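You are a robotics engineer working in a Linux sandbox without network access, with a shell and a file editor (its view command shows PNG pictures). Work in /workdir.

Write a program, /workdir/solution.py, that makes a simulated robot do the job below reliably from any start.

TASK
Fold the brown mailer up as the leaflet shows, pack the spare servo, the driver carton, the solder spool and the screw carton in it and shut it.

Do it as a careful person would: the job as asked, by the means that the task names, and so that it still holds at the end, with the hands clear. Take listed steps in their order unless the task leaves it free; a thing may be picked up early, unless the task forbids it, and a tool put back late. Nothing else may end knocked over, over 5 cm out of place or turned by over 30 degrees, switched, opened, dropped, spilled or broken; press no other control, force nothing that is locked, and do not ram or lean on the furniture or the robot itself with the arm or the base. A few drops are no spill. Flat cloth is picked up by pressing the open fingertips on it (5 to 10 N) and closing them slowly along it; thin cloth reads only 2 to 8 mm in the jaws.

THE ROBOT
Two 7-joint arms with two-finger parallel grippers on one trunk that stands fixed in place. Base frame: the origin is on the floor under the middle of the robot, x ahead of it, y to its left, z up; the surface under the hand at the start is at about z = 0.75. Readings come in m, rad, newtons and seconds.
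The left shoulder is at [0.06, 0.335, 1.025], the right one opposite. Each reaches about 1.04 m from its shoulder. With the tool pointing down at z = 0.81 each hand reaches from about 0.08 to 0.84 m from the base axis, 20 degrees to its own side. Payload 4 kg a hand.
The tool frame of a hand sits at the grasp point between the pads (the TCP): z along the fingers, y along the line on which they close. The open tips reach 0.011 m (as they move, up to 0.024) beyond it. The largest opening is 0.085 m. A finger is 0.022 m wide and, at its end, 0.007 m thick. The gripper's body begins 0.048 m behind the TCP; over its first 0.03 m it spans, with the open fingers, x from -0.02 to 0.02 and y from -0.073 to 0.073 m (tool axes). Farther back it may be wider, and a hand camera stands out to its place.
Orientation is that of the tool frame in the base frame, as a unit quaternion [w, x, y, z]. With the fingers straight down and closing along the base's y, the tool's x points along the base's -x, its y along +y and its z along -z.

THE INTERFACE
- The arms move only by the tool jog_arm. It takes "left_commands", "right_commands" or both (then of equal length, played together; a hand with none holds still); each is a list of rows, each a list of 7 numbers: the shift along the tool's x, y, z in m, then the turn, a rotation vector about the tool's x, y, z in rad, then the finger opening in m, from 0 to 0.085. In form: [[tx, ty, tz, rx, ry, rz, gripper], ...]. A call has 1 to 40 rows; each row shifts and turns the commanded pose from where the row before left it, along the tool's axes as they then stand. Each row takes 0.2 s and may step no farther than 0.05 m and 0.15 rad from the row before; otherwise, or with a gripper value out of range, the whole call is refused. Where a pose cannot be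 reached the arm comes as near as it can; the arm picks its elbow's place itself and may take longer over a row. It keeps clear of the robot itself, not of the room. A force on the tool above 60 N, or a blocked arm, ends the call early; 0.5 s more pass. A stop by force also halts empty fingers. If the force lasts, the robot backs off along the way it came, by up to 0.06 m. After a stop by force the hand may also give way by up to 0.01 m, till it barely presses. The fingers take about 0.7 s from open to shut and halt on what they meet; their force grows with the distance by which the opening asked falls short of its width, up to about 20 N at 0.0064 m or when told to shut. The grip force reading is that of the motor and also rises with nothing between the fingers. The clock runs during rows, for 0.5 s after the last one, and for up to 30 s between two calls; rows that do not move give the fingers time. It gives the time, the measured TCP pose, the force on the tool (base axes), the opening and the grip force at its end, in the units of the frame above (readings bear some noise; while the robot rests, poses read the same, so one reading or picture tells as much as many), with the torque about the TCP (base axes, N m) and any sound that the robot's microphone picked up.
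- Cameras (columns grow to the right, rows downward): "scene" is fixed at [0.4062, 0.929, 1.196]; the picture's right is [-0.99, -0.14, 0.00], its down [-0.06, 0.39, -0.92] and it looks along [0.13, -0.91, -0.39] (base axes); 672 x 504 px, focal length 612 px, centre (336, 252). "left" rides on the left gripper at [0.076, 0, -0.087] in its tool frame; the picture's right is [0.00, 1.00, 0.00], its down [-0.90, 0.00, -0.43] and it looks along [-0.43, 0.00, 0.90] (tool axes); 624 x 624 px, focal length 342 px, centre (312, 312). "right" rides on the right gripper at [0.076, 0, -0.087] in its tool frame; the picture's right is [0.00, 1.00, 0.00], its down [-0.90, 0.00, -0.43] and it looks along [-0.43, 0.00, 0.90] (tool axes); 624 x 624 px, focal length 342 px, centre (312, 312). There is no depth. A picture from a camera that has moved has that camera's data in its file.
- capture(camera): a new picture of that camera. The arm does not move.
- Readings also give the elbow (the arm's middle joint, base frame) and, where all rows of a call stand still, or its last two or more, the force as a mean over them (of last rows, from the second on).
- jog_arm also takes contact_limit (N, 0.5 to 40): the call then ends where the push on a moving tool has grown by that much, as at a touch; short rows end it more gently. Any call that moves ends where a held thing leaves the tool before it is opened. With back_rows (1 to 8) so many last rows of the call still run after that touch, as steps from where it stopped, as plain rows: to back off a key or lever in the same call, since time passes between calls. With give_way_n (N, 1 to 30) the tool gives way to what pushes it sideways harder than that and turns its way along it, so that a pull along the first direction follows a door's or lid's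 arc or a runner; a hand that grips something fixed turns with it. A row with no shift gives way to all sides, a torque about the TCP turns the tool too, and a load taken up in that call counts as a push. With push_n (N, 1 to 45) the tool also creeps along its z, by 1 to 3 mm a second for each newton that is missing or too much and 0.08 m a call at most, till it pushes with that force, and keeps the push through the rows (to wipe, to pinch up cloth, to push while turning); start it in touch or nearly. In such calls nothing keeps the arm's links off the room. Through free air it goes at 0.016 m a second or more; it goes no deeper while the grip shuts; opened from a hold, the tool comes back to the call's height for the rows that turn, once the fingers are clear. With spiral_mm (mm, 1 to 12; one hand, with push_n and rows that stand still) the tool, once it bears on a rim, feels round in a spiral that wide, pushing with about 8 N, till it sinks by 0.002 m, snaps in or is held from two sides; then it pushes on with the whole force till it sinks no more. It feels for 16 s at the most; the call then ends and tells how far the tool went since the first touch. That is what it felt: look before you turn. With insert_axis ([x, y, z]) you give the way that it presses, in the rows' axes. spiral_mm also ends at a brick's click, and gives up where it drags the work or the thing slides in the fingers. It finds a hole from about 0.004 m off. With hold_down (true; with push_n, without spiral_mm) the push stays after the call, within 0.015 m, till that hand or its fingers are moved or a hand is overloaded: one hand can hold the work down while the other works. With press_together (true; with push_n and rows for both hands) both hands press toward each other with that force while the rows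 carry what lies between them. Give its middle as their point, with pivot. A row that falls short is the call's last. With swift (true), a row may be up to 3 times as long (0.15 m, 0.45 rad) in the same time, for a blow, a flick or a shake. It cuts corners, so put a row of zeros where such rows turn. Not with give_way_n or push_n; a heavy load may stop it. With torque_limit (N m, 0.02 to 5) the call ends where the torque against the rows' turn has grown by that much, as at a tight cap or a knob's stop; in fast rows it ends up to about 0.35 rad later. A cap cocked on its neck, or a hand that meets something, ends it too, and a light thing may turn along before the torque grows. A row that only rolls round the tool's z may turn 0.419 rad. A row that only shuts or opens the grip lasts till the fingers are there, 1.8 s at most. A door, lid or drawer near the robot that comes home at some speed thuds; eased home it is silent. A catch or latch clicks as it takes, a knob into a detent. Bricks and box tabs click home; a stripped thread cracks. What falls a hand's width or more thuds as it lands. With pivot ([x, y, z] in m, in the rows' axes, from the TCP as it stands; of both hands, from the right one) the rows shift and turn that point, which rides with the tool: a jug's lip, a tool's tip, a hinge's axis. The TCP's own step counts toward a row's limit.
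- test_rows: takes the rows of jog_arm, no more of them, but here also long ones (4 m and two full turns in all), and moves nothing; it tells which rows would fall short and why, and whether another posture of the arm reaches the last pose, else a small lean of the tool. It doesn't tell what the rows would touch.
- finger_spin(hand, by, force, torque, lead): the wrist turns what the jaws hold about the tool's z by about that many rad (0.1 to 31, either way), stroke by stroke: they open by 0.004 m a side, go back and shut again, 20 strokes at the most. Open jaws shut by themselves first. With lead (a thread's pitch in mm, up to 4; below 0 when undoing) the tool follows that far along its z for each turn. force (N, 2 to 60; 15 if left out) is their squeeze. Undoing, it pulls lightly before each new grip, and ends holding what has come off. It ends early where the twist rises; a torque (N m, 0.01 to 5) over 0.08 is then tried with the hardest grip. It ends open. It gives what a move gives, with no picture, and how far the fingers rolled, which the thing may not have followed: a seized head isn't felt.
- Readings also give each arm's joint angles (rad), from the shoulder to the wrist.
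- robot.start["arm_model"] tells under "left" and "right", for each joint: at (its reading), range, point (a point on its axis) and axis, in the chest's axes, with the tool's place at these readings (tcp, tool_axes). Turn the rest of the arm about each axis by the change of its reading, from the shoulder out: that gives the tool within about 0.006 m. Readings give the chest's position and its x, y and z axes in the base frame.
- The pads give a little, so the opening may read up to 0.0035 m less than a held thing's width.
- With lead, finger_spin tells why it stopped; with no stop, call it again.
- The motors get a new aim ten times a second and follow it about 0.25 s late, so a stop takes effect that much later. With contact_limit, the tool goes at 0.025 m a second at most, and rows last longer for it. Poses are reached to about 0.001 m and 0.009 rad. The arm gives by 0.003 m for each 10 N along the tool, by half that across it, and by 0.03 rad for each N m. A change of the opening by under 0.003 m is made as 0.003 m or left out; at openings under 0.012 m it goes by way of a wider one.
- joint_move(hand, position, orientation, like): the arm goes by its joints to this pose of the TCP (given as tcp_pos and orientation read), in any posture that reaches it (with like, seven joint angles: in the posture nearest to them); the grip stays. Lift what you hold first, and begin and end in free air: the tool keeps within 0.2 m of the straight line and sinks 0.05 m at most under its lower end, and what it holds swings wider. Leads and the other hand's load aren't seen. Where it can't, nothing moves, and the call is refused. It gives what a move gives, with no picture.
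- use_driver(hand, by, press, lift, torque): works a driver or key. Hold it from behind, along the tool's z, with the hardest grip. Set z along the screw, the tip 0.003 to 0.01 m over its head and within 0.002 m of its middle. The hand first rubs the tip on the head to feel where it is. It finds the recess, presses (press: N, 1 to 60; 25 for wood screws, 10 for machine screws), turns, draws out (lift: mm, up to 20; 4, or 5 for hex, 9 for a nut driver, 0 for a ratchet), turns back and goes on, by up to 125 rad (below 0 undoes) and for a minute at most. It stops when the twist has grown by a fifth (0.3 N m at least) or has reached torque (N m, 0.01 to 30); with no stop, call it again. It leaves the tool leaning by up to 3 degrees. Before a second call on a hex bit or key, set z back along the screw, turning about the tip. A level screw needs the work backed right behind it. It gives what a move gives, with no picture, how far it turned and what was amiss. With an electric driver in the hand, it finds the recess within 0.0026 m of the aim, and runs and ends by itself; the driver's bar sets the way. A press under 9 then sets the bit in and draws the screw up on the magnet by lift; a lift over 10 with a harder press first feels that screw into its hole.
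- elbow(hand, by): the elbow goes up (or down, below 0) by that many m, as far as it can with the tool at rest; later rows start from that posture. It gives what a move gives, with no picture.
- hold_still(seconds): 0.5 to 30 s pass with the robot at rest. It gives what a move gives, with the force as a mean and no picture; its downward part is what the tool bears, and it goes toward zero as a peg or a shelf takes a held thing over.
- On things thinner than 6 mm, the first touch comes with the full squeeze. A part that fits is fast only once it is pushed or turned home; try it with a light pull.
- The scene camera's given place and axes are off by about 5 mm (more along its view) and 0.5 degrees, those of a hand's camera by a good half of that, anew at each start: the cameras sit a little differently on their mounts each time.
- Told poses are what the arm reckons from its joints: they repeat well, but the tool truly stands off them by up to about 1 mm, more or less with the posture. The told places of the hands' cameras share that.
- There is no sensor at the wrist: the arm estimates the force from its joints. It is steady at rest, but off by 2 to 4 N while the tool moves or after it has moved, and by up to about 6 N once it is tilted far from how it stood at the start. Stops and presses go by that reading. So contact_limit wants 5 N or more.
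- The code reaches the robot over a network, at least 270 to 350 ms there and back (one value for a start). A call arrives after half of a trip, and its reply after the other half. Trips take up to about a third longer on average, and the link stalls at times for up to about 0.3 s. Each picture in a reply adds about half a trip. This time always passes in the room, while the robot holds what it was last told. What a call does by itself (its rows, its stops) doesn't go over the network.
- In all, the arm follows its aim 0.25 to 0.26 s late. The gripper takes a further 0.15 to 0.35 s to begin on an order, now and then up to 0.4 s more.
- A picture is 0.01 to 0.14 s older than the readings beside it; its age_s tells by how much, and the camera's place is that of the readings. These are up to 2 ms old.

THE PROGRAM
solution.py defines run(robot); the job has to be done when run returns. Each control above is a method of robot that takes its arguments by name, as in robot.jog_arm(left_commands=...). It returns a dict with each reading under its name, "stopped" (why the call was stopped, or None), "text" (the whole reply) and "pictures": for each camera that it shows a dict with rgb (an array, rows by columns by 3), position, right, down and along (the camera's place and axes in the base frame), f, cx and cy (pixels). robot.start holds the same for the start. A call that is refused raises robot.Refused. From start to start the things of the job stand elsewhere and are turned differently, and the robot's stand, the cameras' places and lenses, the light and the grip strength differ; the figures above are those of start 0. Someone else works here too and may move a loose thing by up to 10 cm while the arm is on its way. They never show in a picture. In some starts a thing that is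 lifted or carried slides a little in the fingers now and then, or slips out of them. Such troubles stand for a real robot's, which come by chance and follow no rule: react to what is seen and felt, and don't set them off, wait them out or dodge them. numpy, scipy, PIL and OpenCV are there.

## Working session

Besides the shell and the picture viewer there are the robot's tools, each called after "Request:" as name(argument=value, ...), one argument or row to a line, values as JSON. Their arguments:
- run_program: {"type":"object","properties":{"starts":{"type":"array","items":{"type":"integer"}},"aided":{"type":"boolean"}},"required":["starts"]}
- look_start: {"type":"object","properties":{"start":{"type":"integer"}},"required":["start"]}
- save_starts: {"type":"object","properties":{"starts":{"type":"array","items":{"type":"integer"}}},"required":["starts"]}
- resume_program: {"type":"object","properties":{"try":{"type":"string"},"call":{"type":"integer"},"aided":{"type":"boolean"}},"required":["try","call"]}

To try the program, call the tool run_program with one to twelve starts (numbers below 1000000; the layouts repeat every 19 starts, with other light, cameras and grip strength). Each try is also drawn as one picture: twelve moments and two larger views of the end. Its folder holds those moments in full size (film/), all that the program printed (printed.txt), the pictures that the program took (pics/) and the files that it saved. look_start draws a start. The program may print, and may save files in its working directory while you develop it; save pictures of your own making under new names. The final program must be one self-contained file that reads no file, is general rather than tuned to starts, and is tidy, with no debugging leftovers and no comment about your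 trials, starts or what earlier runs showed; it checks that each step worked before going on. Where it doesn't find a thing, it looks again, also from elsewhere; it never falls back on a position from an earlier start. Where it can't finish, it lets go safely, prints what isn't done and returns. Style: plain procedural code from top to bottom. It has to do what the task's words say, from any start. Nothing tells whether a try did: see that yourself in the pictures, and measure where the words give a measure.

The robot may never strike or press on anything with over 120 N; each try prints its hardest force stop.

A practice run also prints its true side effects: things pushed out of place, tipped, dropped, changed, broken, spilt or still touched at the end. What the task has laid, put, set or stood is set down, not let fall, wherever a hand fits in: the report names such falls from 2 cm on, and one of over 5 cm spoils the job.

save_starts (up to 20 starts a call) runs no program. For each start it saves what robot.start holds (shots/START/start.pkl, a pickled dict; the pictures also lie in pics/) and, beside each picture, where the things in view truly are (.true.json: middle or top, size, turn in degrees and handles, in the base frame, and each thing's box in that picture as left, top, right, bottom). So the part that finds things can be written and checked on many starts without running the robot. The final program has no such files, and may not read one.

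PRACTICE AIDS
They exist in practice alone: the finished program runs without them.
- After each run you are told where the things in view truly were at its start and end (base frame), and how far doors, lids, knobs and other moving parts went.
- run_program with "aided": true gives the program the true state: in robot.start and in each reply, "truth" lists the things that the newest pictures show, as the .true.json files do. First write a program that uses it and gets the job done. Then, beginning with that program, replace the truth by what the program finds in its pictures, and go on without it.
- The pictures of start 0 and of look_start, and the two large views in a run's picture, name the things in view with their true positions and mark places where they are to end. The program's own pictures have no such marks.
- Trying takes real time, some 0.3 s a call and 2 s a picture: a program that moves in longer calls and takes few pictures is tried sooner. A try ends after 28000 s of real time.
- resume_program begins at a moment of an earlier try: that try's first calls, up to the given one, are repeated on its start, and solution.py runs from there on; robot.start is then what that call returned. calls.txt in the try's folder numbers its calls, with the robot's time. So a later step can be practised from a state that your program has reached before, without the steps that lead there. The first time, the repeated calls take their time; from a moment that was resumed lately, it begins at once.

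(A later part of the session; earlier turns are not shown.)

```bash
cd /workdir; cat ops.py
```

```text
def sc(a): return np.sin(np.radians(a)),np.cos(np.radians(a))
def lean(du,dv,deg):
    s,c=sc(deg); n=np.hypot(du,dv); return (-du/n*s,-dv/n*s,-c)
def look(tag='look'):
    T=tr(tag); truthbox(T); return T
def sync(h): S[h]=(*meas(h),S[h][2])
def press(h,uv,n,x,z=(0,0,-1),g=0,z0=3,via=70):
    R=frame(z,x); low=11*abs(R[2,0])+(g/2+7)*abs(R[2,1])
    move(**{h:[P([*uv,via],x,z,g),P([*uv,z0+low+8],x,z,g)]})
    move(**{h:P([*uv,z0+low-2],x,z,g)},step=5)
    hold(h,n); S['held']=(h,meas(h)[0]); st('press')
def follow():
    h,p=S['held']; q=meas(h)[0]; S['o'][:2]+=(q-p)[:2]; S['held']=(h,q)
def up(h,z=120,g=None):
    t=S['B'].T@(S[h][0]+S[h][1][:,2]*reach(S[h][2])-S['o'])
    return shifted(h,[0,0,max(0,z-t[2])],g)
def release(h,z=120):
    sync(h); move(**{h:up(h,z)},settle=1); sync(h)
def kink(h,d,edge,L,t,x,amax,push=10,tail=()):
    d=np.array([*d,0.]); e=np.cross(UP,d)*t
    pt=lambda r,z:P(d*(r+11)+e+UP*z,x)
    move(**{h:[pt(edge+9,70),pt(edge+9,10)]})
    move(**{h:[pt(edge+9,-1),pt(edge+9,-1),pt(edge-push,-1)]},step=5,settle=1); st('push')
    got=tipnow(h)@d-11; print('  edge',got-edge)
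    hinge=got-L
    W=[pt(got-push,-1)]+[pt(hinge+(L-push)*sc(a)[1],-1+(L-push*0.6)*sc(a)[0]) for a in np.linspace(3,amax,int(amax/4.5))]
    move(**{h:W+list(tail)},step=7); st('kinked')
def wallarc(sv,a,r,U,x,z=(0,0,-1)):
    s,c=sc(a); R=frame(z,x); xo=R[:,0]*np.sign(R[1,0]*sv)
    return P(np.array([U,sv*(54+r*c+1.5*s),1.5+r*s-1.5*c])+11*xo,x,z)
F=(0,-1,0); BK=(0,1,0)
def boxyaw(): return np.degrees(np.arctan2(S['B'][1,0],S['B'][0,0]))
def glide(x,y,yaw,f,step=14):
    o0=S['o'].copy(); a0=boxyaw(); da=(yaw-a0+180)%360-180
    k=int(max(np.hypot(x-o0[0],y-o0[1])/step,abs(da)/(step/3),1))+1; W=[]
    for t in np.linspace(0,1,k+1)[1:]:
        setbox(o0[0]+(x-o0[0])*t,o0[1]+(y-o0[1])*t,a0+da*t); W.append(f())
    return W
def s_place():
    look()
    L=lambda c,z:P([-138-c,66.5+c,z],F); R=lambda c,z:P([138+c,-66.5-c,z],F)
    move(left=[L(8,60),L(8,12)],right=[R(8,60),R(8,12)])
    move(left=[L(8,0.5),L(8,0.5),L(0,0.5)],right=[R(8,0.5),R(8,0.5),R(0,0.5)],step=6); st('cage')
    W=glide(345,180,-90,lambda:(L(0,0.5),R(0,0.5)))
    move(left=[w[0] for w in W],right=[w[1] for w in W],settle=1); st('caged')
    move(left=[L(5,1),L(5,1),L(5,100)],right=[R(5,1),R(5,1),R(5,100)])
def s_front():
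    look()
    Z=lean(0,1,31)
    move(left=P([0,20,130],BK,Z,85),right=P([25,-132,100],F))
    press('left',(0,20),35,BK,Z,85)
    kink('right',(0,-1),112,58,25,F,45); follow()
    move(right=[wallarc(-1,a,42,25,F) for a in np.linspace(90,148,10)],step=8); st(); tr('over')
    S['robot'].hold_still(seconds=8)
    move(right=[wallarc(-1,a,42,25,F) for a in np.linspace(140,85,6)]+[P([25,-100,45],F),P([25,-100,130],F)],step=12)
    release('left',150)
def s_flap():
    look()
    Z=lean(0,-1,25); U=0
    move(left=P([U,292,130],F),right=P([15,-12,130],F,Z,85))
    press('right',(0,-12),35,F,Z,85,via=100)
    kink('left',(0,1),272,55,U,F,45,tail=[P([U,228,36],F),P([U,218,34],F)]); tr('kink'); follow()
    move(left=[P([U,262,38],F),P([U,266,80],F)],step=15); tr('rest')
def s_raise():
    U=25; X=(1,0,0); Z=lean(1,0,30)
    release('right',110)
    move(left=[P([U,232,80],X,g=66)],right=P([168,0,110],(-1,0,0),Z,70)); look()
    press('right',(168,0),30,(-1,0,0),Z,70)
    move(left=[P([U,232,22],X,g=66)])
    move(left=[P([U,217,22],X,g=30),P([U,217,22],X,g=0)],step=5,settle=4); st('pinch'); tr()
    def at(p):
        s,c=sc(p); r=163; l=np.interp(p,[100,145],[0,15]); ls,lc=sc(l)
        return P([U,54+r*c-22*ls,r*s+22*lc],X,lean(0,-1,l))
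    for A in (np.linspace(5,45,9),np.linspace(50,100,9),np.linspace(105,130,5),np.linspace(135,148,3)):
        move(left=[at(p) for p in A],step=18); st(); tr(A[-1])
    S['robot'].hold_still(seconds=8)
    move(left=[at(p) for p in np.linspace(143,86,10)],step=20); st(); tr()
    move(left=[shifted('left',[0,0,0],50)]*4+[shifted('left',[0,0,70],50)]); tr('free')
    release('right',150); tr('done')
def hands(sg): return ('left','right') if sg<0 else ('right','left')
def s_hold(sg,n=25):
    h,o=hands(sg); look()
    X=(sg,0,0); Z=lean(-sg,0,30); U=-sg*22
    move(**{o:[P([U-sg*40,-57,130],X,Z,30),P([U-sg*36,-57,72],X,Z,30),P([U-sg*2,-55,14],X,Z,30)],h:P([sg*150,-90,130],(-sg,0,0),lean(sg,0,30))})
    move(**{o:P([U,-54,11],X,Z,0)},settle=4); st('pinched')
    move(**{o:P([U,-54,7],X,Z,0)},step=4); hold(o,n); st('held'); look()
def s_ears(sg):
    h,o=hands(sg); Z=lean(sg,0,55); X=(-sg,0,0)
    E=lambda w,v,z=16,g=0:P([sg*w,v,z],X,Z,g)
    move(**{h:[E(150,-85,60),E(104,-80)]})
    move(**{h:[E(104,-30)]},step=10); st('front ear'); tr()
    move(**{h:[E(110,-50),E(150,-50),E(150,84),E(104,84)]},step=25)
    move(**{h:[E(104,32)]},step=10); st('back ear'); tr()
    move(**{h:[E(110,50),E(150,50),E(150,0,g=85)]},step=25,settle=2); tr('kinked')
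    move(**{h:[E(110,1,g=85),E(90,1,g=55),E(70,1,g=50)]},step=8); st(); tr('70')
    move(**{h:[E(58,1,g=50)]},step=6); st(); tr('58')
    move(**{h:[E(52,1,g=50)]},step=6); st(); tr('52')
    S['robot'].hold_still(seconds=5)
    move(**{h:[E(120,1,g=50),E(170,0,80)]},step=15); tr('ears')
def s_side(sg):
    h,o=hands(sg); look()
    def Q(w,z,lam=0,g=0,v=0,ref='lead'):
        s,c=sc(lam); k,b={'lead':(g/2+7,0),'ledge':(g/2+13,6),'outer':(-g/2,0)}[ref]
        return P([sg*(w+k*c-b*s),v,z-k*s-b*c],F,lean(sg,0,lam),g)
    V=-28; edge=209; push=8
    move(**{h:[Q(edge+9,90,v=V),Q(edge+9,10,v=V)]})
    move(**{h:[Q(edge+9,-1,v=V),Q(edge+9,-1,v=V),Q(edge-push,-1,v=V)]},step=5,settle=1); st('push')
    got=tipnow(h)[0]*sg-7; print('  edge',got-edge); L=61; H=got-L
    move(**{h:[Q(got-push,-1,v=V)]+[Q(H+(L-push)*sc(a)[1],-1+(L-push*0.6)*sc(a)[0],v=V) for a in np.linspace(3,58,12)]},step=7); st('kinked'); tr()
    C=lambda p,g=0,R=92:Q(83+R*sc(p)[1],1.5+R*sc(p)[0],40,g,0,'ledge')
    move(**{h:[Q(215,45,v=V),Q(215,22,40,ref='ledge')]},step=15); tr('rest')
    move(**{h:[Q(185,22,40,ref='ledge'),C(20),C(30),C(40)]},step=10); st(); tr('40')
    move(**{h:[C(50),C(60),C(70),C(80,15)]},step=10); st(); tr('80')
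    move(**{h:[C(90,36),C(100,36),C(110,36)]},step=10); st(); tr('110')
    O=lambda w,z,lam,g:Q(w,z,lam,g,0,'outer')
    move(**{h:[O(85,48,38,36),O(85,40,20,36)]},step=5); st(); tr('20deg')
    move(**{h:[O(85,25,0,32)]},step=5); st(); tr('0deg')
    move(**{h:[O(85,22,0,18)]},step=5,settle=3); st(); tr('18')
    move(**{h:[O(79.5,22,0,0)]},step=5,settle=4); st(); tr('shut')
    move(**{h:[O(94,22,0,30)]},step=5,settle=4)
    move(**{h:[O(94,90,0,30)]}); tr('free')
def s_back(amax=162):
    look(); U=25; h='left'
    W=lambda a,r=45,l=0:wallarc(1,a,r,U,BK,lean(0,1,l))
    move(**{h:[P([U,100,250],(1,0,0)),P([U,190,230],BK,lean(0,1,20)),P([U,160,70],BK,lean(0,1,20))]})
    move(**{h:[W(85,48,20),W(100,47,18),W(120,45,8),W(135),W(145)]},step=10); st(); tr('145')
    move(**{h:[W(155),W(amax)]},step=5); st(); tr('over')
    S['robot'].hold_still(seconds=8)
    move(**{h:[W(150),W(135),W(120,45,8),W(100,47,18),W(85,48,20),P([U,110,70],BK,lean(0,1,20))]},step=10); tr('rest')
    move(**{h:[P([U,170,90],BK,lean(0,1,20)),P([-150,170,150],BK)]})
    move(**{h:[P([-220,0,150],(1,0,0))]})
    release('right',150); tr('done')
def s_ears(sg):
    h,o=hands(sg); Z=lean(sg,0,55); X=(-sg,0,0)
    E=lambda w,v,z=14,g=0:P([sg*w,v,z],X,Z,g)
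    def K(sv,a,r=38):
        s,c=sc(a); return E(80+r*c-6,sv*(54-r*s+8))
    move(**{h:[E(150,-85,60),E(112,-85)]})
    move(**{h:[K(-1,a) for a in (0,20,40,55)]},step=10); st('front ear'); tr()
    move(**{h:[E(110,-50),E(150,-50),E(150,88),E(112,88)]},step=25); look()
    move(**{h:[K(1,a) for a in (0,20,40,55)]},step=10); st('back ear'); tr()
    move(**{h:[E(110,50),E(150,50),E(150,0,g=70)]},step=25,settle=2); look('kinked')
    move(**{h:[E(115,0,g=70),E(90,0,g=40),E(70,0,g=36)]},step=8); st(); tr('70')
    move(**{h:[E(60,0,g=36)]},step=6); st(); tr('60')
    S['robot'].hold_still(seconds=3)
    move(**{h:[E(120,0,g=36),E(170,0,80)]},step=15); tr('ears')
def chain(low,lwt,liw,r):
    d=lambda a:np.array(sc(a)[::-1])
    return np.array([83,1.5])+58*d(low)+7*d(low+lwt)+r*d(low+lwt+liw)+1.5*d(low+lwt+liw-90)
def QQ(sg):
    def Q(w,z,lam=0,g=0,v=0,ref='lead'):
        s,c=sc(lam); k,b={'lead':(g/2+7,0),'ledge':(g/2+13,6),'outer':(-g/2,0),'inner':(g/2,0),'mid':(0,0)}[ref]
        return P([sg*(w+k*c-b*s),v,z-k*s-b*c],F,lean(sg,0,lam),g)
    return Q
def s_side(sg):
    h,o=hands(sg); look(); Q=QQ(sg)
    V=-28; edge=209; push=8
    move(**{h:[Q(edge+9,90,v=V),Q(edge+9,10,v=V)]})
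    move(**{h:[Q(edge+9,-1,v=V),Q(edge+9,-1,v=V),Q(edge-push,-1,v=V)]},step=5,settle=1); st('push')
    got=tipnow(h)[0]*sg-7; print('  edge',got-edge); L=61; H=got-L
    move(**{h:[Q(got-push,-1,v=V)]+[Q(H+(L-push)*sc(a)[1],-1+(L-push*0.6)*sc(a)[0],v=V) for a in np.linspace(3,58,12)]},step=7); st('kinked'); tr()
    C=lambda p,g=0,R=92:Q(83+R*sc(p)[1],1.5+R*sc(p)[0],40,g,0,'ledge')
    move(**{h:[Q(215,45,v=V),Q(215,22,40,ref='ledge')]},step=15); look('rest')
    move(**{h:[Q(185,22,40,ref='ledge'),C(20),C(30),C(40),C(50)]},step=10); st(); tr('50')
    move(**{h:[Q(*chain(50,6,40,22),40,10),Q(*chain(65,5,40,17),40,26),Q(*chain(80,5,40,17),40,30),Q(*chain(90,5,40,17),40,30)]},step=10); st(); tr('up')
    I=lambda a,lam,r=11:Q(*chain(90,a,45,r),lam,30,0,'inner')
    move(**{h:[I(15,40),I(35,38),I(55,32)]},step=4); st(); tr('55')
    move(**{h:[I(75,26),I(92,20),I(100,18)]},step=4); st(); tr('100')
def s_roll(sg):
    h,o=hands(sg); Q=QQ(sg)
    O=lambda w,z,lam,g:Q(w,z,lam,g,0,'outer')
    move(**{h:[O(88,38,10,26),O(85,28,0,24)]},step=5); st(); tr('24')
    move(**{h:[O(85,22,0,16)]},step=5,settle=3); st(); tr('16')
    move(**{h:[O(85,22,0,11)]},step=5,settle=3); st(); tr('11')
    move(**{h:[O(79.5,22,0,0)]},step=5,settle=4); st(); tr('shut')
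    move(**{h:[O(94,22,0,30)]},step=5,settle=4); tr('open')
    move(**{h:[O(94,90,0,30)]}); tr('free')
def s_up(sg):
    h,o=hands(sg); look(); Q=QQ(sg)
    C=lambda p,g=0,R=92:Q(83+R*sc(p)[1],1.5+R*sc(p)[0],40,g,0,'ledge')
    move(**{h:[Q(185,22,40,ref='ledge'),C(20),C(30),C(40),C(50),C(60),C(70),C(80,15),C(90,36),C(100,36),C(108,36)]},step=10); st(); tr('up')
    I=lambda w,z,lam,g=21:Q(w,z,lam,g,0,'inner')
    move(**{h:[I(70,72,42)]},step=4,settle=3); st(); tr('near')
    move(**{h:[I(66,62,33)]},step=3); st(); tr('40')
    move(**{h:[I(65.5,55,26)]},step=3); st(); tr('60')
    move(**{h:[I(66.5,49,21)]},step=3); st(); tr('80')
    move(**{h:[I(67,45,17)]},step=3); st(); tr('95')
def s_roll(sg):
    h,o=hands(sg); Q=QQ(sg)
    O=lambda w,z,lam,g:Q(w,z,lam,g,0,'outer')
    move(**{h:[O(85,36,8,21),O(85,26,0,21)]},step=5); st(); tr('21')
    move(**{h:[O(85,22,0,15)]},step=5,settle=3); st(); tr('15')
    move(**{h:[O(85,22,0,11)]},step=5,settle=3); st(); tr('11')
    move(**{h:[O(79.5,22,0,0)]},step=5,settle=4); st(); tr('shut')
    move(**{h:[O(88,22,0,20)]},step=5,settle=4); tr('open')
    move(**{h:[O(94,90,0,30)]}); tr('free')
def s_ears2(sg,nudge=True):
    h,o=hands(sg); Z=lean(sg,0,55); X=(-sg,0,0); look()
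    E=lambda w,v,z=14,g=0:P([sg*w,v,z],X,Z,g)
    move(**{h:[E(115,0,g=70),E(90,0,g=44),E(70,0,g=44)]},step=8)
    move(**{h:[E(50,0,g=50)]},step=6); st(); tr('50')
    S['robot'].hold_still(seconds=3)
    move(**{h:[E(120,0,g=50)]},step=15); tr('ears')
    if nudge:
        Z=lean(sg,0.7,55)
        move(**{h:[E(150,40,30),P([sg*140,100,30],X,Z),P([sg*66,90,30],X,Z)]})
        move(**{h:[P([sg*66,61,30],X,Z)]},step=6); st(); tr('nudge')
        move(**{h:[P([sg*66,90,30],X,Z),P([sg*150,110,40],X,Z),P([sg*200,40,90],F)]},step=20); tr('nudged')
def QQ(sg):
    def Q(w,z,lam=0,g=0,v=0,ref='lead',beta=0):
        s,c=sc(lam); k,b={'lead':(g/2+7,0),'ledge':(g/2+13,6),'outer':(-g/2,0),'inner':(g/2,0),'mid':(0,0)}[ref]
        sb,cb=sc(beta)
        return P([sg*(w+k*c-b*s),v,z-k*s-b*c],F,(-sg*s*cb,sb,-c*cb),g)
    return Q
def s_side(sg,V=-28):
    h,o=hands(sg); look(); Q=QQ(sg)
    edge=209; push=8
    move(**{h:[Q(edge+9,90,v=V),Q(edge+9,10,v=V)]})
    move(**{h:[Q(edge+9,-1,v=V),Q(edge+9,-1,v=V),Q(edge-push,-1,v=V)]},step=5,settle=1); st('push')
    got=tipnow(h)[0]*sg-7; print('  edge',got-edge); L=61; H=got-L
    move(**{h:[Q(got-push,-1,v=V)]+[Q(H+(L-push)*sc(a)[1],-1+(L-push*0.6)*sc(a)[0],v=V) for a in np.linspace(3,58,12)]},step=7)
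    move(**{h:[Q(215,45,v=V),Q(215,22,40,v=-8,ref='ledge')]},step=15); look('rest')
    C=lambda p,g=0,R=92:Q(83+R*sc(p)[1],1.5+R*sc(p)[0],40,g,-8,'ledge')
    move(**{h:[Q(185,22,40,v=-8,ref='ledge'),C(20),C(30),C(40),C(50),C(60),C(70),C(80,15),C(90,36),C(100,36),C(110,36)]},step=10); st(); tr('up')
    O=lambda w,z,lam,g,v,b:Q(w,z,lam,g,v,'outer',b)
    move(**{h:[O(85,48,38,36,-4,3),O(85,40,20,36,8,10),O(85,25,0,32,20,15)]},step=5); st(); tr('0deg')
    move(**{h:[O(85,22,0,18,20,15)]},step=5,settle=3); st(); tr('18')
    move(**{h:[O(79.5,22,0,0,20,15)]},step=5,settle=4); st(); tr('shut')
def s_click(sg):
    h,o=hands(sg); sync(o)
    move(**{o:[shifted(o,[0,0,0],30)]*4+[shifted(o,[-sg*60,0,110],30)]},settle=1); sync(o); look('released')
    Z=lean(-sg,-0.1,50)
    E=lambda w,z:P([sg*w,-40,z],F,Z,0)
    move(**{o:[E(0,130),E(60,90),E(74,76)]})
    for z in (62,54,48,42):
        move(**{o:[E(74,z)]},step=3); st(); tr(z)
    move(**{h:[shifted(h,[0,0,0],11)]},settle=4); st(); tr('loose')
    move(**{o:[E(74,74),E(0,130)]}); tr('unpressed')
    move(**{h:[shifted(h,[0,0,0],30)]},settle=4); tr('free')
```

```bash
cd /workdir; cat model.py; cat tools.py; cat /tmp/t.py
```

```text
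import numpy as np
from scipy.spatial import cKDTree
def box(c,h,R=np.eye(3)): return (np.array(c,float),np.array(h,float),R)
def link(a,b,t,w):
    a=np.array([0,*a]);b=np.array([0,*b]);d=b-a;L=np.linalg.norm(d);d/=L
    return box((a+b)/2,[w,t,L/2+t*0.6],np.column_stack([[1,0,0],np.cross(d,[1,0,0]),d]))
def hand(g):
    "boxes in the tool frame (mm)"
    B={}; T=138.4
    y=g/2-5.5; z=np.sqrt(57.5**2-y*y); a=np.arctan2(37,44)-np.arctan2(y,z)
    for s in (1,-1):
        j=np.array([13.2+y,60.9+z-T]); m=lambda p:(s*p[0],p[1])
        B[f'pad{s}']=box([0,s*(g/2+3.5),j[1]+25.7],[11,3.5,18.75])
        B[f'back{s}']=box([0,s*(g/2+10),j[1]+19],[10,3,19.5])
        B[f'spring{s}']=link(m((13.2,60.9-T)),m(j),6,19)
        o=j+[18,-6.5]; c=np.array([30.6+31.5*np.cos(a)+3.76*np.sin(a),54.9+31.5*np.sin(a)-3.76*np.cos(a)-T])
        B[f'foll{s}']=link(m(j),m(o),6.5,13)
        B[f'coupler{s}']=link(m(o),m(c),6.5,13.5)
        B[f'driver{s}']=link(m((30.6,54.9-T)),m(c),6.5,8)
    B['palm']=box([0,0,57-T],[21,40,17])
    for k in range(3):
        t=np.radians(30*k); R=np.array([[np.cos(t),-np.sin(t),0],[np.sin(t),np.cos(t),0],[0,0,1]])
        B[f'body{k}']=box([0,0,-65-T],[38,10,105],R); R=R@np.array([[0,-1,0],[1,0,0],[0,0,1]]); B[f'body{k+3}']=box([0,0,-65-T],[38,10,105],R)
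    B['block']=box([-45,0,-102],[12,18,19])
    t=np.radians(-25.5); B['cam']=box([76+5,0,-87-11],[14,18,13],np.array([[np.cos(t),0,np.sin(t)],[0,1,0],[-np.sin(t),0,np.cos(t)]]))
    B['mount']=box([56,0,-150],[22,46,14]); B['bracket']=box([58,0,-122],[22,10,14])
    return B
def world(pose):
    p,R,g=pose; return {k:(p+R@c,h,R@r) for k,(c,h,r) in hand(g).items()}
def surf(b,step=3):
    c,h,R=b; P=[]
    for i in range(3):
        j,k=(i+1)%3,(i+2)%3
        u,v=np.meshgrid(np.linspace(-h[j],h[j],int(2*h[j]/step)+2),np.linspace(-h[k],h[k],int(2*h[k]/step)+2))
        for s in (1,-1):
            q=np.zeros((u.size,3)); q[:,i]=s*h[i]; q[:,j]=u.ravel(); q[:,k]=v.ravel(); P.append(q)
    return np.vstack(P)@R.T+c
def sdf(b,P):
    c,h,R=b; q=np.abs((P-c)@R)-h
def gap(A,pts,skip=()):
    "A: boxes; pts: name->points. smallest distances"
    out=[]
    for n,P in pts.items():
        best=min((sdf(b,P).min(),k) for k,b in A.items() if not k.startswith(tuple(skip)) or not skip)
        out.append((round(float(best[0]),1),best[1],n))
    return sorted(out)
def handgap(a,b): return gap(world(a),{k:surf(v,4) for k,v in world(b).items()})[:3]
def draw(im,cam,pose,col=(0,255,0),k=1):
    import cv2
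    for c,h,R in world(pose).values():
        V=np.array([[x,y,z] for x in(-1,1) for y in(-1,1) for z in(-1,1)])*h@R.T+c
        d=V/1000-cam['position']; Z=d@cam['along']; U=np.c_[cam['cx']+cam['f']*(d@cam['right'])/Z,cam['cy']+cam['f']*(d@cam['down'])/Z]*k
        for i in range(8):
            for b in (1,2,4):
                if not i&b: cv2.line(im,tuple(map(int,U[i])),tuple(map(int,U[i|b])),col,1,cv2.LINE_AA)

from scipy.spatial.transform import Rotation as Rot
import cv2
def mir(P,su,sv): return [(su*u,sv*v) for u,v in P]
def panels():
    "name: (parent, hinge point, hinge axis, outline)"
    Q={'base':(None,None,None,[(-83,-54),(83,-54),(83,54),(-83,54)])}
    wall=[(-81.5,54),(81.5,54),(81.5,112),(-81.5,112)]
    ear=[(80,57.5),(127,57.5),(131,60),(131,95),(105,109),(80,110)]
    Q['FW']=('base',(0,-54),(-1,0),mir(wall,1,-1)); Q['BW']=('base',(0,54),(1,0),wall)
    Q['LID']=('BW',(0,112),(1,0),[(-73.5,112),(73.5,112),(73.5,217),(-73.5,217)])
    Q['TF']=('LID',(0,217),(1,0),[(-68,217),(68,217),(68,252),(62,266),(48,272),(-48,272),(-62,266),(-68,252)])
    for n,s in (('L',-1),('R',1)):
        Q[n+'FE']=('FW',(s*80,0),(0,-s),mir(ear,s,-1)); Q[n+'BE']=('BW',(s*80,0),(0,-s),mir(ear,s,1))
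        Q[n+'OW']=('base',(s*83,0),(0,-s),mir([(83,-55.5),(141,-55.5),(141,55.5),(83,55.5)],s,1))
        Q[n+'WT']=(n+'OW',(s*141,0),(0,-s),mir([(141,-51),(148,-51),(148,51),(141,51)],s,1))
        Q[n+'IW']=(n+'WT',(s*148,0),(0,-s),mir([(148,-51),(206,-49),(206,49),(148,51)],s,1))
        Q[n+'LW']=('LID',(s*72,0),(0,-s),mir([(72,116),(95,127),(105,137),(122,163),(122,195),(72,212)],s,1))
    return Q
PAN=panels()
def place(A):
    T={'base':(np.eye(3),np.zeros(3))}
    def get(n):
        if n not in T:
            par,p,ax,_=PAN[n]; R0,t0=get(par); p=np.array([*p,1.5]); R=Rot.from_rotvec(np.array([*ax,0])*np.radians(A.get(n,0))).as_matrix()
            T[n]=(R0@R,t0+R0@(p-R@p))
        return T[n]
    for n in PAN: get(n)
    return T
def cloud(A,step=3):
    T=place(A); out={}
    for n,(_,_,_,O) in PAN.items():
        O=np.array(O,float); lo,hi=O.min(0),O.max(0)
        G=np.stack(np.meshgrid(np.arange(lo[0],hi[0],step),np.arange(lo[1],hi[1],step)),-1).reshape(-1,2); G=G[[cv2.pointPolygonTest(O.astype(np.float32),(float(a),float(b)),False)>=0 for a,b in G]]
        E=np.vstack([np.linspace(a,b,int(np.linalg.norm(b-a)/2)+2) for a,b in zip(O,np.roll(O,-1,0))])
        G=np.vstack([G,E]); G=np.vstack([np.c_[G,np.full(len(G),z)] for z in (0,3)])
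        out[n]=G@T[n][0].T+T[n][1]
    return out
import pickle,json,numpy as np,cv2
from PIL import Image
def load(s): return pickle.load(open(f'/workdir/shots/{s}/start.pkl','rb'))
def truth(s):
    T={}
    for c in ['scene','left','right']:
        for t in json.load(open(f'/workdir/shots/{s}/pics/000_{c}.true.json'))['things']: T[t['name']]=t
    return T
def proj(p,P):
    d=np.asarray(P,float)-np.asarray(p['position'])
    z=d@np.asarray(p['along'])
    return np.stack([p['cx']+p['f']*(d@np.asarray(p['right']))/z,p['cy']+p['f']*(d@np.asarray(p['down']))/z],-1)
def rect(p,o,ex,ey,xs,ys):
    X,Y=np.meshgrid(xs,ys)
    P=np.asarray(o)+X[...,None]*np.asarray(ex)+Y[...,None]*np.asarray(ey)
    uv=proj(p,P).astype(np.float32)-0.5
    return cv2.remap(p['rgb'],uv[...,0],uv[...,1],cv2.INTER_CUBIC)
def loadpic(path):
    p=json.load(open(path.replace('.png','.json'))); p['rgb']=np.array(Image.open(path).convert('RGB')); return p
import sys,time; sys.path.insert(0,'/workdir')
exec(open('/workdir/lib1.py').read()); exec(open('/workdir/ops.py').read())
import model
from scipy.optimize import differential_evolution as de
S['o']=np.zeros(3);S['B']=np.eye(3)
Q=QQ(-1)
mode,lid=sys.argv[1],float(sys.argv[2])
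A=dict(FW=90,BW=89,LFE=90,LBE=90,LOW=90,LWT=59,LIW=121,RFE=90,RBE=90,ROW=90,RWT=90,RIW=90,LID=lid)
C=model.cloud(A,6)
def pack(g):
    B=model.hand(g); n=list(B); return n,np.array([B[k][0] for k in n]),np.array([B[k][1] for k in n]),np.array([B[k][2] for k in n]),np.vstack([model.surf(b,9) for k,b in B.items()])
H={g:pack(g) for g in (0,9.3,85)}
def dist(pose,Pts,nopad=False):
    n,c,h,R,_=H[pose[2]]; q=(Pts-pose[0])@pose[1]
    q=q[(np.abs(q[:,0])<140)&(np.abs(q[:,1])<120)&(q[:,2]<60)]
    if not len(q): return 40
    m=40
    for i in range(len(n)):
        if nopad and n[i].startswith(('pad','back')): continue
        m=min(m,model.sdf((c[i],h[i],R[i]),q).min())
    return m
ALL=np.vstack(list(C.values()))[::2]; OTH=np.vstack([v for k,v in C.items() if k not in('LOW','LWT','LIW','LFE','LBE')])[::2]
def poses(x):
    vr,beta,vp,az,ln,roll,zr=x
    L=Q(80,zr,0,9.3,vr,'mid',beta)
    z=np.array(lean(*sc(az)[::-1],ln)); R=frame(z,(0,-1,0))@rot((0,0,1),roll)
    if mode=='T1': tip=np.array([-78,vp,64.6+11*abs(R[2,0])+7*abs(R[2,1])])
    if mode=='T1o': tip=np.array([-78,vp,66])+R[:,1]*46*np.sign(-R[2,1]+1e-6)*-1*-1
    if mode=='T2': tip=np.array([-74.5+11*abs(R[0,0])+7*abs(R[0,1]),vp,3+11*abs(R[2,0])+7*abs(R[2,1])])
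    g=85 if mode=='T1o' else 0
    return L,(tip-R[:,2]*reach(g),R,g)
def parts(x):
    L,Pr=poses(x); pts=H[Pr[2]][4]@Pr[1].T+Pr[0]; pts=pts[pts[:,2]<260]
    return dist(L,pts[::2]),dist(L,OTH),dist(Pr,OTH,True),pts[:,2].min()
def f(x):
    a,b,c,d=parts(x); return -min(a,b+4,c+4)+0.01*x[4]
r=de(f,[(-38,38),(0,float(sys.argv[3])),(-42,42),(-90,90),(0,50),(-180,180),(10,38)],popsize=8,maxiter=30,seed=1,polish=False)
print(sys.argv[1:],r.x,np.array(parts(r.x)))
```

```bash
cd /workdir; ls runs; ls runs/028_start16 runs/028_start16/film runs/028_start16/pics | head -80; cat runs/028_start16/printed.txt | tail -60; ls v | head -50
```

```text
002_start16
003_start16
004_start16
005_start16
006_start16
007_start16
008_start16
009_start16
010_start16
011_start16
012_start16
013_start16
014_start16
015_start16
016_start16
017_start16
018_start16
019_start16
020_start16
021_start16
022_start16
023_start16
024_start16
025_start16
026_start16
027_start16
028_start16
029_start16
030_start16
runs/028_start16:
calls.txt
film
film.png
pics
printed.txt
solution.py

runs/028_start16/film:
00_117s.png
01_139s.png
02_167s.png
03_174s.png
04_190s.png
05_198s.png
06_215s.png
07_221s.png
08_234s.png
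09_238s.png
10_244s.png
11_247s.png

runs/028_start16/pics:
103_scene.json
103_scene.png
104_scene.json
104_scene.png
107_scene.json
107_scene.png
110_scene.json
110_scene.png
113_scene.json
113_scene.png
115_scene.json
115_scene.png
116_scene.json
116_scene.png
122_scene.json
122_scene.png
124_scene.json
124_scene.png
126_scene.json
126_scene.png
128_scene.json
128_scene.png
130_scene.json
130_scene.png
132_scene.json
132_scene.png
135_scene.json
135_scene.png
137_scene.json
137_scene.png
139_scene.json
139_scene.png
141_scene.json
141_scene.png
143_scene.json
143_scene.png
145_scene.json
145_scene.png
147_scene.json
147_scene.png
look box [348. 192. 752.] yaw -87.0 tilt 0 BW=90 FW=90 LBE=36 LFE=37 RBE=-24 RFE=-5 RWT=-1
 l: [-50.   -0.5  14. ] F[ 0.9 -1.8 -2.2] g48.9 ey0.66 r: [ 20.5 -53.7  10.7] F[ 9.9 -2.  22. ] g3.3 ey-0.16
50 box [0.1 1.  2. ] yaw -88.0 tilt 0 BW=84 FW=90 LBE=146 LFE=153 LID=0 RFE=-5 RWT=-1
ears box [0.1 1.  2. ] yaw -88.0 tilt 0 BW=83 FW=90 LBE=84 LFE=88 RBE=-24 RFE=-5 RWT=-1
 l: [-66.1  62.9  31.4] F[4.8 1.8 0.1] g0.0 ey0.51 r: [ 19.6 -53.2  10.5] F[ 9.5 -2.5 22.5] g3.3 ey-0.16
nudge box [-1.   0.1  2. ] yaw -87.0 tilt 0 BW=93 FW=90 LBE=84 LFE=88 LLW=1 LID=0 RFE=-5 RWT=-1
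nudged box [-1.9  1.1  2. ] yaw -87.0 tilt 0 BW=92 FW=90 LBE=84 LFE=88 LLW=1 LID=0 RBE=-24 RFE=-5 RWT=-1
look box [-1.9  1.1  2. ] yaw -87.0 tilt 0 BW=92 FW=90 LBE=84 LFE=88 LLW=1 LID=0 RBE=-24 RFE=-5 RWT=-1
push l: [-212.6  -28.3   -0. ] F[-9.7  0.9  1.5] g0.0 ey0.48 r: [ 20.5 -54.7  10.5] F[ 9.2 -1.6 23.2] g3.3 ey-0.16
  edge -3.436026209039568
rest box [ 1.  -0.1  2. ] yaw -88.0 tilt 0 BW=92 FW=90 LBE=84 LFE=88 LIW=24 LWT=0 LID=0 RBE=-24 RFE=-5 RWT=-1
 l: [-71.7  -8.2  64.2] F[-1.1  0.   0.9] g36.3 ey0.72 r: [ 20.4 -54.2  10.2] F[ 8.2 -1.4 22.7] g3.3 ey-0.16
up box [-1.  0.  2.] yaw -88.0 tilt 0 BW=89 FW=89 LBE=90 LFE=90 LIW=53 LLW=1 LOW=90 LWT=16 LID=0 RBE=-24 RFE=-5 RWT=-1
 l: [-69.1  18.9  26. ] F[-3.9 -1.4  1.5] g31.2 ey0.42 r: [ 20.1 -53.5   9.9] F[ 8.9 -0.8 23.9] g2.7 ey-0.16
0deg box [0. 1. 1.] yaw -88.0 tilt 0 BW=88 FW=89 LBE=90 LFE=90 LIW=133 LLW=1 LOW=90 LWT=14 LID=0 RBE=-24 RFE=-5 RWT=-1
 l: [-74.8  20.2  22.5] F[2.7 0.9 0. ] g20.7 ey0.43 r: [ 20.  -53.5   9.8] F[ 8.8 -1.6 22.8] g2.7 ey-0.16
18 box [-1.  1.  2.] yaw -88.0 tilt 0 BW=88 FW=89 LBE=90 LFE=90 LIW=133 LLW=1 LOW=90 LWT=29 LID=0 RBE=-24 RFE=-5 RWT=-1
 l: [-80.7  19.9  21.6] F[-2.5  0.4  3.1] g10.8 ey0.43 r: [ 19.1 -53.1   9.9] F[ 9.1 -1.5 24. ] g2.7 ey-0.16
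shut box [-1.  1.  2.] yaw -88.0 tilt 0 BW=89 FW=90 LBE=90 LFE=90 LIW=124 LLW=1 LOW=90 LWT=53 LID=0 RBE=-24 RFE=-5 RWT=-1
released box [ 2.  -0.1  3. ] yaw -88.0 tilt 1 BW=89 FW=90 LBE=90 LFE=90 LIW=121 LLW=1 LOW=90 LWT=58 LID=0 RFE=-5
 l: [-80.9  19.7  21.7] F[-3.3  1.2 -0.7] g9.3 ey0.44 r: [-73.2 -39.3  61.2] F[ 3.9 -1.6 -1.4] g0.0 ey-0.10
62 box [-1.  0.  3.] yaw -88.0 tilt 1 BW=89 FW=90 LBE=90 LFE=90 LIW=121 LLW=1 LOW=90 LWT=59 LID=0 RBE=-24 RFE=-5 TF=4
 l: [-80.4  19.5  21.6] F[-1.  -0.6  0.2] g9.3 ey0.43 r: [-73.1 -39.5  53.6] F[ 2.7 -0.7 -0.2] g0.0 ey-0.10
54 box [0. 0. 3.] yaw -88.0 tilt 1 BW=89 FW=90 LBE=90 LFE=90 LIW=120 LLW=1 LOW=90 LWT=59 LID=0 RBE=-24 RFE=-5 TF=4
 l: [-81.   19.9  21.7] F[-1.7 -0.2 -1.3] g9.3 ey0.43 r: [-73.2 -39.4  51.8] F[ 4.2 -0.9  7.6] g0.0 ey-0.10
48 box [-1.  0.  2.] yaw -88.0 tilt 0 BW=89 FW=90 LBE=90 LFE=90 LIW=120 LLW=1 LOW=90 LWT=59 LID=0 RBE=-24 RFE=-5 TF=4
 l: [-81.1  19.9  21.7] F[-1.9  0.7 -0.4] g9.3 ey0.43 r: [-73.2 -39.4  51.6] F[ 8.3 -3.  18.1] g0.0 ey-0.10
42 box [-1.  0.  2.] yaw -88.0 tilt 0 BW=89 FW=90 LBE=90 LFE=90 LIW=120 LLW=1 LOW=90 LWT=59 LID=0 RBE=-24 RFE=-5 TF=4
 l: [-80.4  19.7  21.5] F[-1.5  0.1 -0.3] g11.7 ey0.44 r: [-73.4 -39.3  51.7] F[ 6.  -1.9 17.2] g0.0 ey-0.10
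loose box [-2.   0.1  2. ] yaw -88.0 tilt 0 BW=89 FW=90 LBE=90 LFE=90 LIW=120 LLW=1 LOW=90 LWT=56 LID=0 RBE=-24 RFE=-5 TF=4
unpressed box [-2.   0.1  2. ] yaw -88.0 tilt 0 BW=89 FW=89 LBE=90 LFE=90 LIW=121 LLW=1 LOW=90 LWT=55 LID=0 RFE=-5 TF=4
free box [-10.    0.3   1. ] yaw -88.0 tilt 0 BW=89 FW=89 LBE=89 LFE=89 LIW=109 LLW=1 LOW=88 LWT=45 RFE=-5 TF=4
a.png
b.png
leaf.png
scenes0.png
scenes1.png
```

View /workdir/start0/pics/000_scene.png

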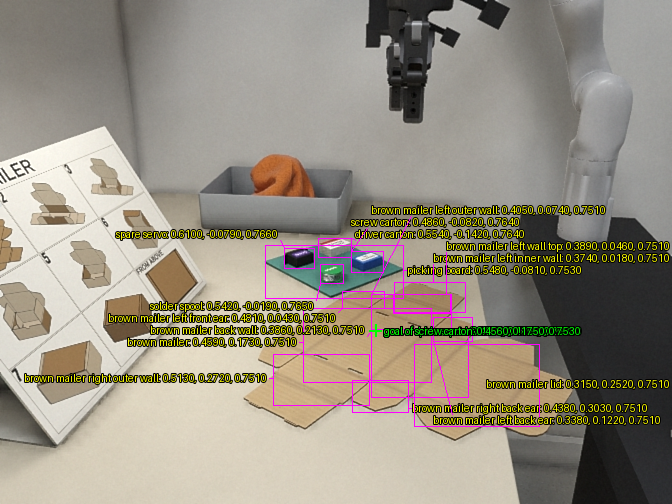

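View /workdir/v/leaf.png

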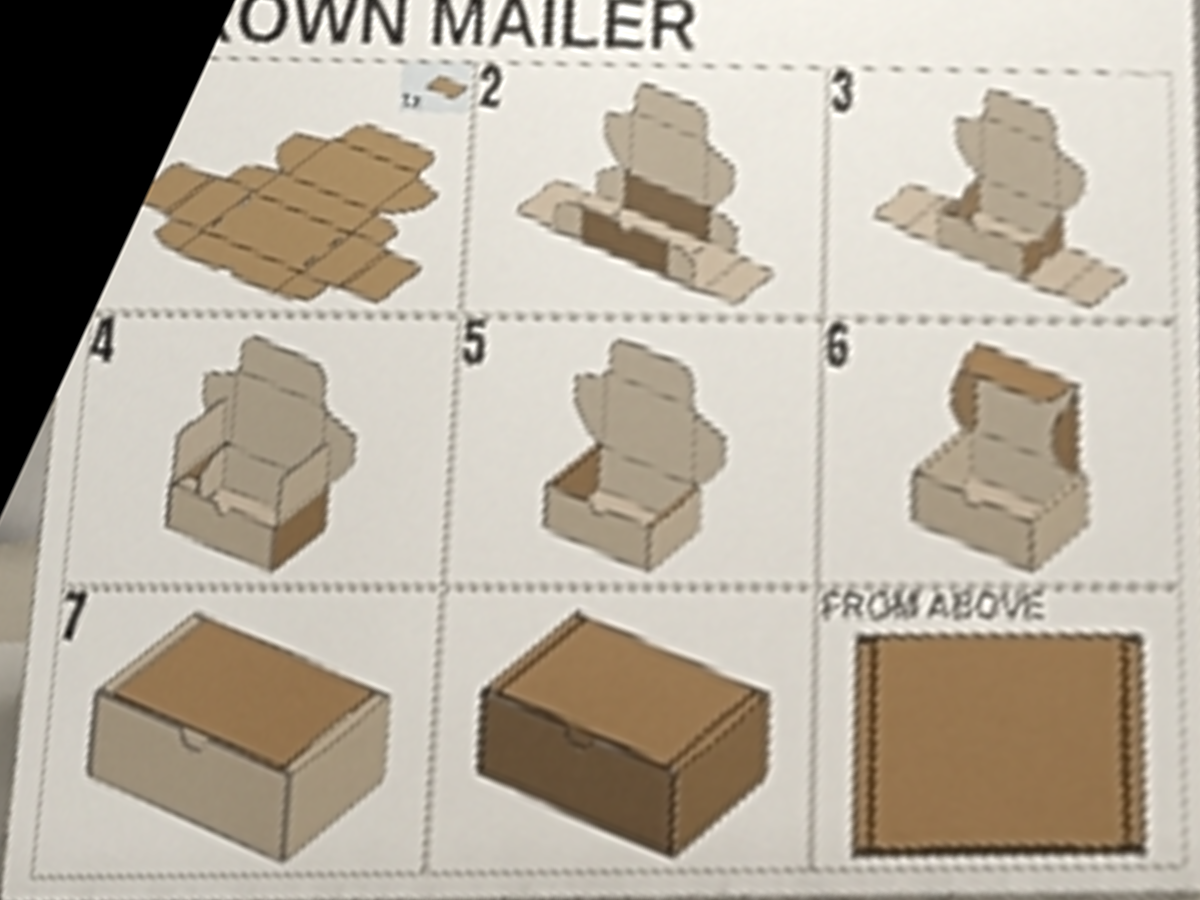

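View /workdir/runs/028_start16/film.png

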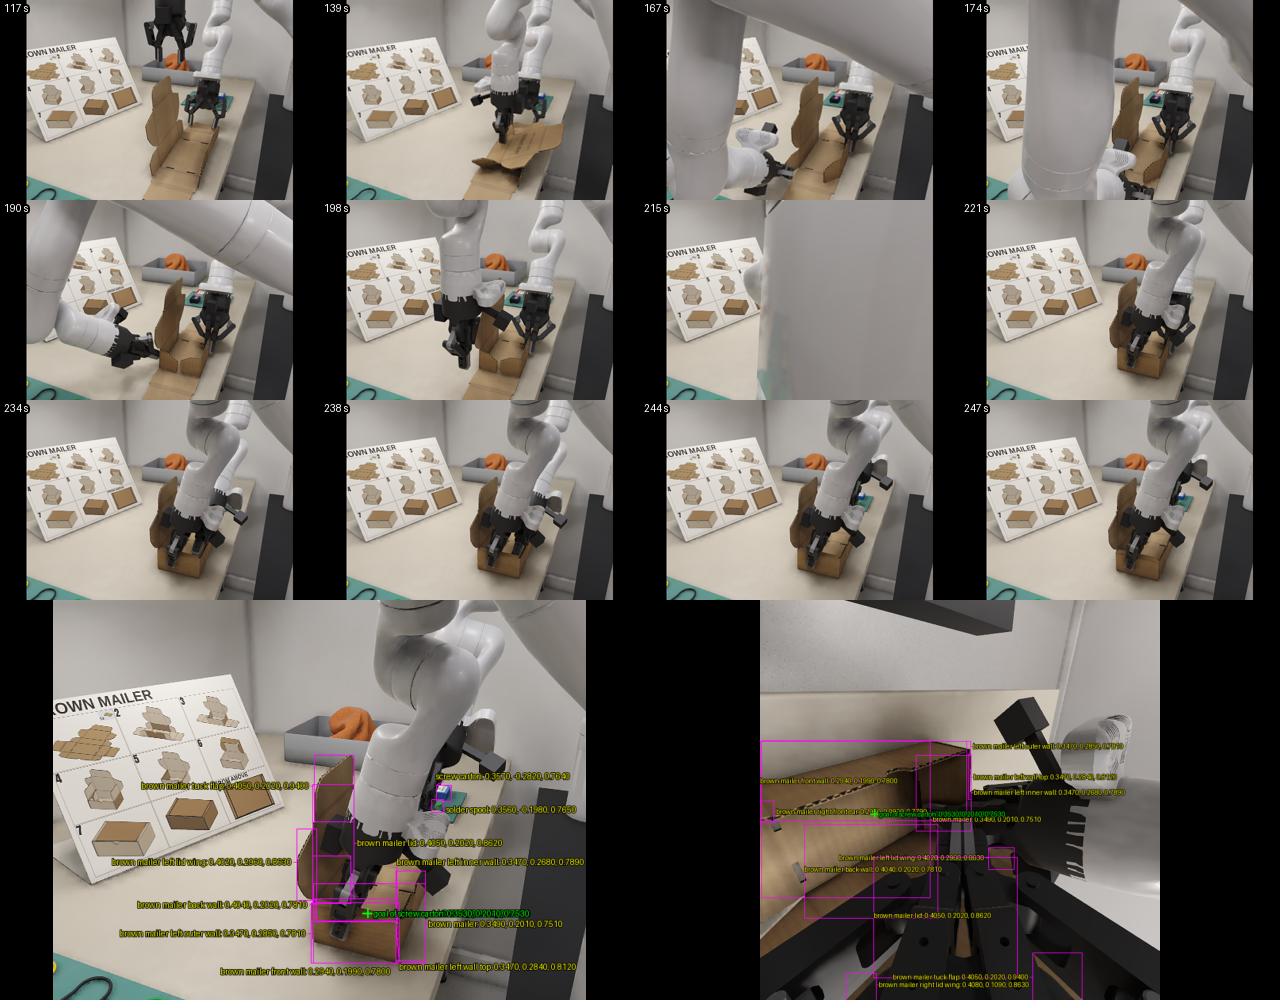

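```bash
cd /workdir; for r in 003 004 005 006 007 008 020 024 025 026; do echo == $r; grep -n "LWT=[0-9][0-9]\|LIW=[0-9][0-9]\|LOW=[0-9][0-9]" runs/${r}_start16/printed.txt | sed 's/box \[.*tilt . //; s/RBE=-24//; s/RFE=-5//; s/RWT=-1//' | head -24; done; sed -n 78,110p runs/028_start16/calls.txt | cut -c1-150
```

```text
== 003
== 004
== 005
== 006
22:20 LIW=9 LOW=11 LWT=10
== 007
== 008
== 020
5: BW=72 FW=89 LBE=81 LFE=95 LIW=37 LWT=11 RBE=-1  RIW=1 ROW=1 
7:152 BW=72 FW=89 LBE=81 LFE=95 LIW=80 LOW=2 LWT=8 LID=1 RBE=-1  RIW=1 ROW=1 
9:114 BW=72 FW=89 LBE=81 LFE=95 LIW=43 RBE=-1  ROW=1 
11:52 BW=72 FW=89 LBE=81 LFE=95 LIW=43 LID=1  ROW=1 
13:15deg BW=72 FW=89 LBE=81 LFE=95 LIW=42 LID=1 RBE=-1  ROW=1 
15:0deg BW=77 FW=89 LBE=78 LFE=95 LIW=42 LID=1 RBE=-1  ROW=1 
17:18 BW=81 FW=89 LBE=77 LFE=95 LIW=42 LID=1 RBE=-1  ROW=1 
19:shut BW=81 FW=89 LBE=83 LFE=91 LIW=42 LID=1  ROW=1 
20:free BW=79 FW=89 LBE=68 LFE=91 LIW=42 LID=1  ROW=1 
== 024
5: BW=86 FW=90 LBE=75 LFE=77 LIW=55 LWT=4   
6:rest BW=86 FW=90 LBE=75 LFE=77 LIW=25 LWT=0 LID=0   
8:50 BW=86 FW=88 LBE=75 LFE=79 LIW=49 LOW=27 LWT=11   
10:up BW=80 FW=89 LBE=86 LFE=88 LIW=67 LOW=75 LWT=12   RIW=1 
12:55 BW=80 FW=89 LBE=88 LFE=89 LIW=91 LOW=83 LWT=12  
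14:100 BW=80 FW=89 LBE=88 LFE=89 LIW=118 LOW=86 LWT=11  
16:24 BW=82 FW=89 LBE=90 LFE=90 LIW=132 LOW=90 LWT=20   
18:16 BW=82 FW=89 LBE=90 LFE=90 LIW=126 LOW=90 LWT=40   
20:11 BW=82 FW=89 LBE=90 LFE=90 LIW=124 LOW=90 LWT=48   
22:shut BW=82 FW=90 LBE=90 LFE=90 LIW=122 LOW=90 LWT=58  
23:open BW=82 FW=89 LBE=89 LFE=89 LIW=115 LOW=89 LWT=44  
24:free BW=82 FW=89 LBE=80 LFE=86 LIW=74 LOW=51 LWT=28  
== 025
1:look BW=86 FW=90 LBE=75 LFE=77 LIW=25 LWT=0 LID=0  
3:up BW=80 FW=90 LBE=89 LFE=89 LIW=61 LOW=87 LWT=11  RIW=1 
5:near BW=80 FW=89 LBE=89 LFE=89 LIW=60 LOW=89 LWT=9  RIW=1 
7:40 BW=80 FW=89 LBE=90 LFE=90 LIW=86 LOW=90 LWT=14 
9:60 BW=80 FW=89 LBE=90 LFE=90 LIW=110 LOW=90 LWT=12 
11:80 BW=80 FW=89 LBE=89 LFE=89 LIW=125 LOW=88 LWT=10 
13:95 BW=80 FW=89 LBE=90 LFE=90 LIW=132 LOW=90 LWT=10 
15:21 BW=80 FW=89 LBE=90 LFE=90 LIW=129 LOW=90 LWT=27  
17:15 BW=81 FW=89 LBE=90 LFE=90 LIW=124 LOW=90 LWT=45  
19:11 BW=81 FW=89 LBE=90 LFE=90 LIW=123 LOW=90 LWT=51  
21:shut BW=81 FW=90 LBE=90 LFE=90 LIW=122 LOW=90 LWT=58 
22:open BW=81 FW=89 LBE=90 LFE=90 LIW=118 LOW=90 LWT=47  
23:free BW=81 FW=89 LBE=79 LFE=86 LIW=74 LOW=51 LWT=29 
== 026
1:look BW=81 FW=90 LBE=90 LFE=90 LIW=122 LOW=90 LWT=58  
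3: BW=81 FW=89 LBE=90 LFE=90 LIW=122 LOW=90 LWT=58 LID=-2  RIW=1 
4:released BW=81 FW=89 LBE=90 LFE=90 LIW=121 LOW=90 LWT=59 LID=-2 
6: BW=81 FW=89 LBE=90 LFE=90 LIW=120 LOW=90 LWT=59 LID=-2   TF=4
8:66 BW=81 FW=89 LBE=90 LFE=90 LIW=120 LOW=90 LWT=59 LID=-2   TF=4
11:62 BW=81 FW=89 LBE=90 LFE=90 LIW=120 LOW=90 LWT=59 LID=-2    TF=4
14:58 BW=81 FW=89 LBE=90 LFE=90 LIW=120 LOW=90 LWT=59 LID=-2    TF=4
17:54 BW=81 FW=89 LBE=90 LFE=90 LIW=120 LOW=90 LWT=59 LID=-2    TF=4
20:50 BW=81 FW=89 LBE=90 LFE=90 LIW=120 LOW=90 LWT=59 LID=-2   TF=4
23:loose BW=81 FW=88 LBE=90 LFE=90 LIW=121 LOW=90 LWT=54 LID=-3   TF=4
25:46 BW=81 FW=88 LBE=90 LFE=90 LIW=121 LOW=90 LWT=54 LID=-3   TF=4
26:unpressed BW=81 FW=88 LBE=90 LFE=90 LIW=120 LOW=90 LWT=54 LID=-2   TF=4
27:free box [-18.   -0.4  56. ] yaw -89.0 tilt 16 BW=81 FW=87 LBE=89 LFE=89 LIW=103 LOW=88 LWT=42 LID=-2  ROW=1
78 172.9 s jog_arm
79 173.2 s capture
80 173.7 s capture
81 176.9 s jog_arm
82 178.5 s jog_arm
83 178.8 s capture
84 182.9 s hold_still
85 184.7 s jog_arm
86 185.0 s capture
87 188.2 s jog_arm
88 190.1 s jog_arm
89 190.4 s capture
90 197.2 s jog_arm
91 197.6 s capture
92 198.0 s capture
93 200.2 s jog_arm
94 202.9 s jog_arm
95 206.3 s jog_arm
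96 208.9 s jog_arm
97 209.2 s capture
98 214.8 s jog_arm
99 215.2 s capture
100 218.4 s jog_arm
101 218.7 s capture
102 220.7 s jog_arm
103 221.0 s capture
104 223.5 s jog_arm
105 223.9 s capture
106 227.1 s jog_arm
107 227.4 s capture
108 232.2 s jog_arm
109 234.0 s jog_arm
110 234.4 s capture
```

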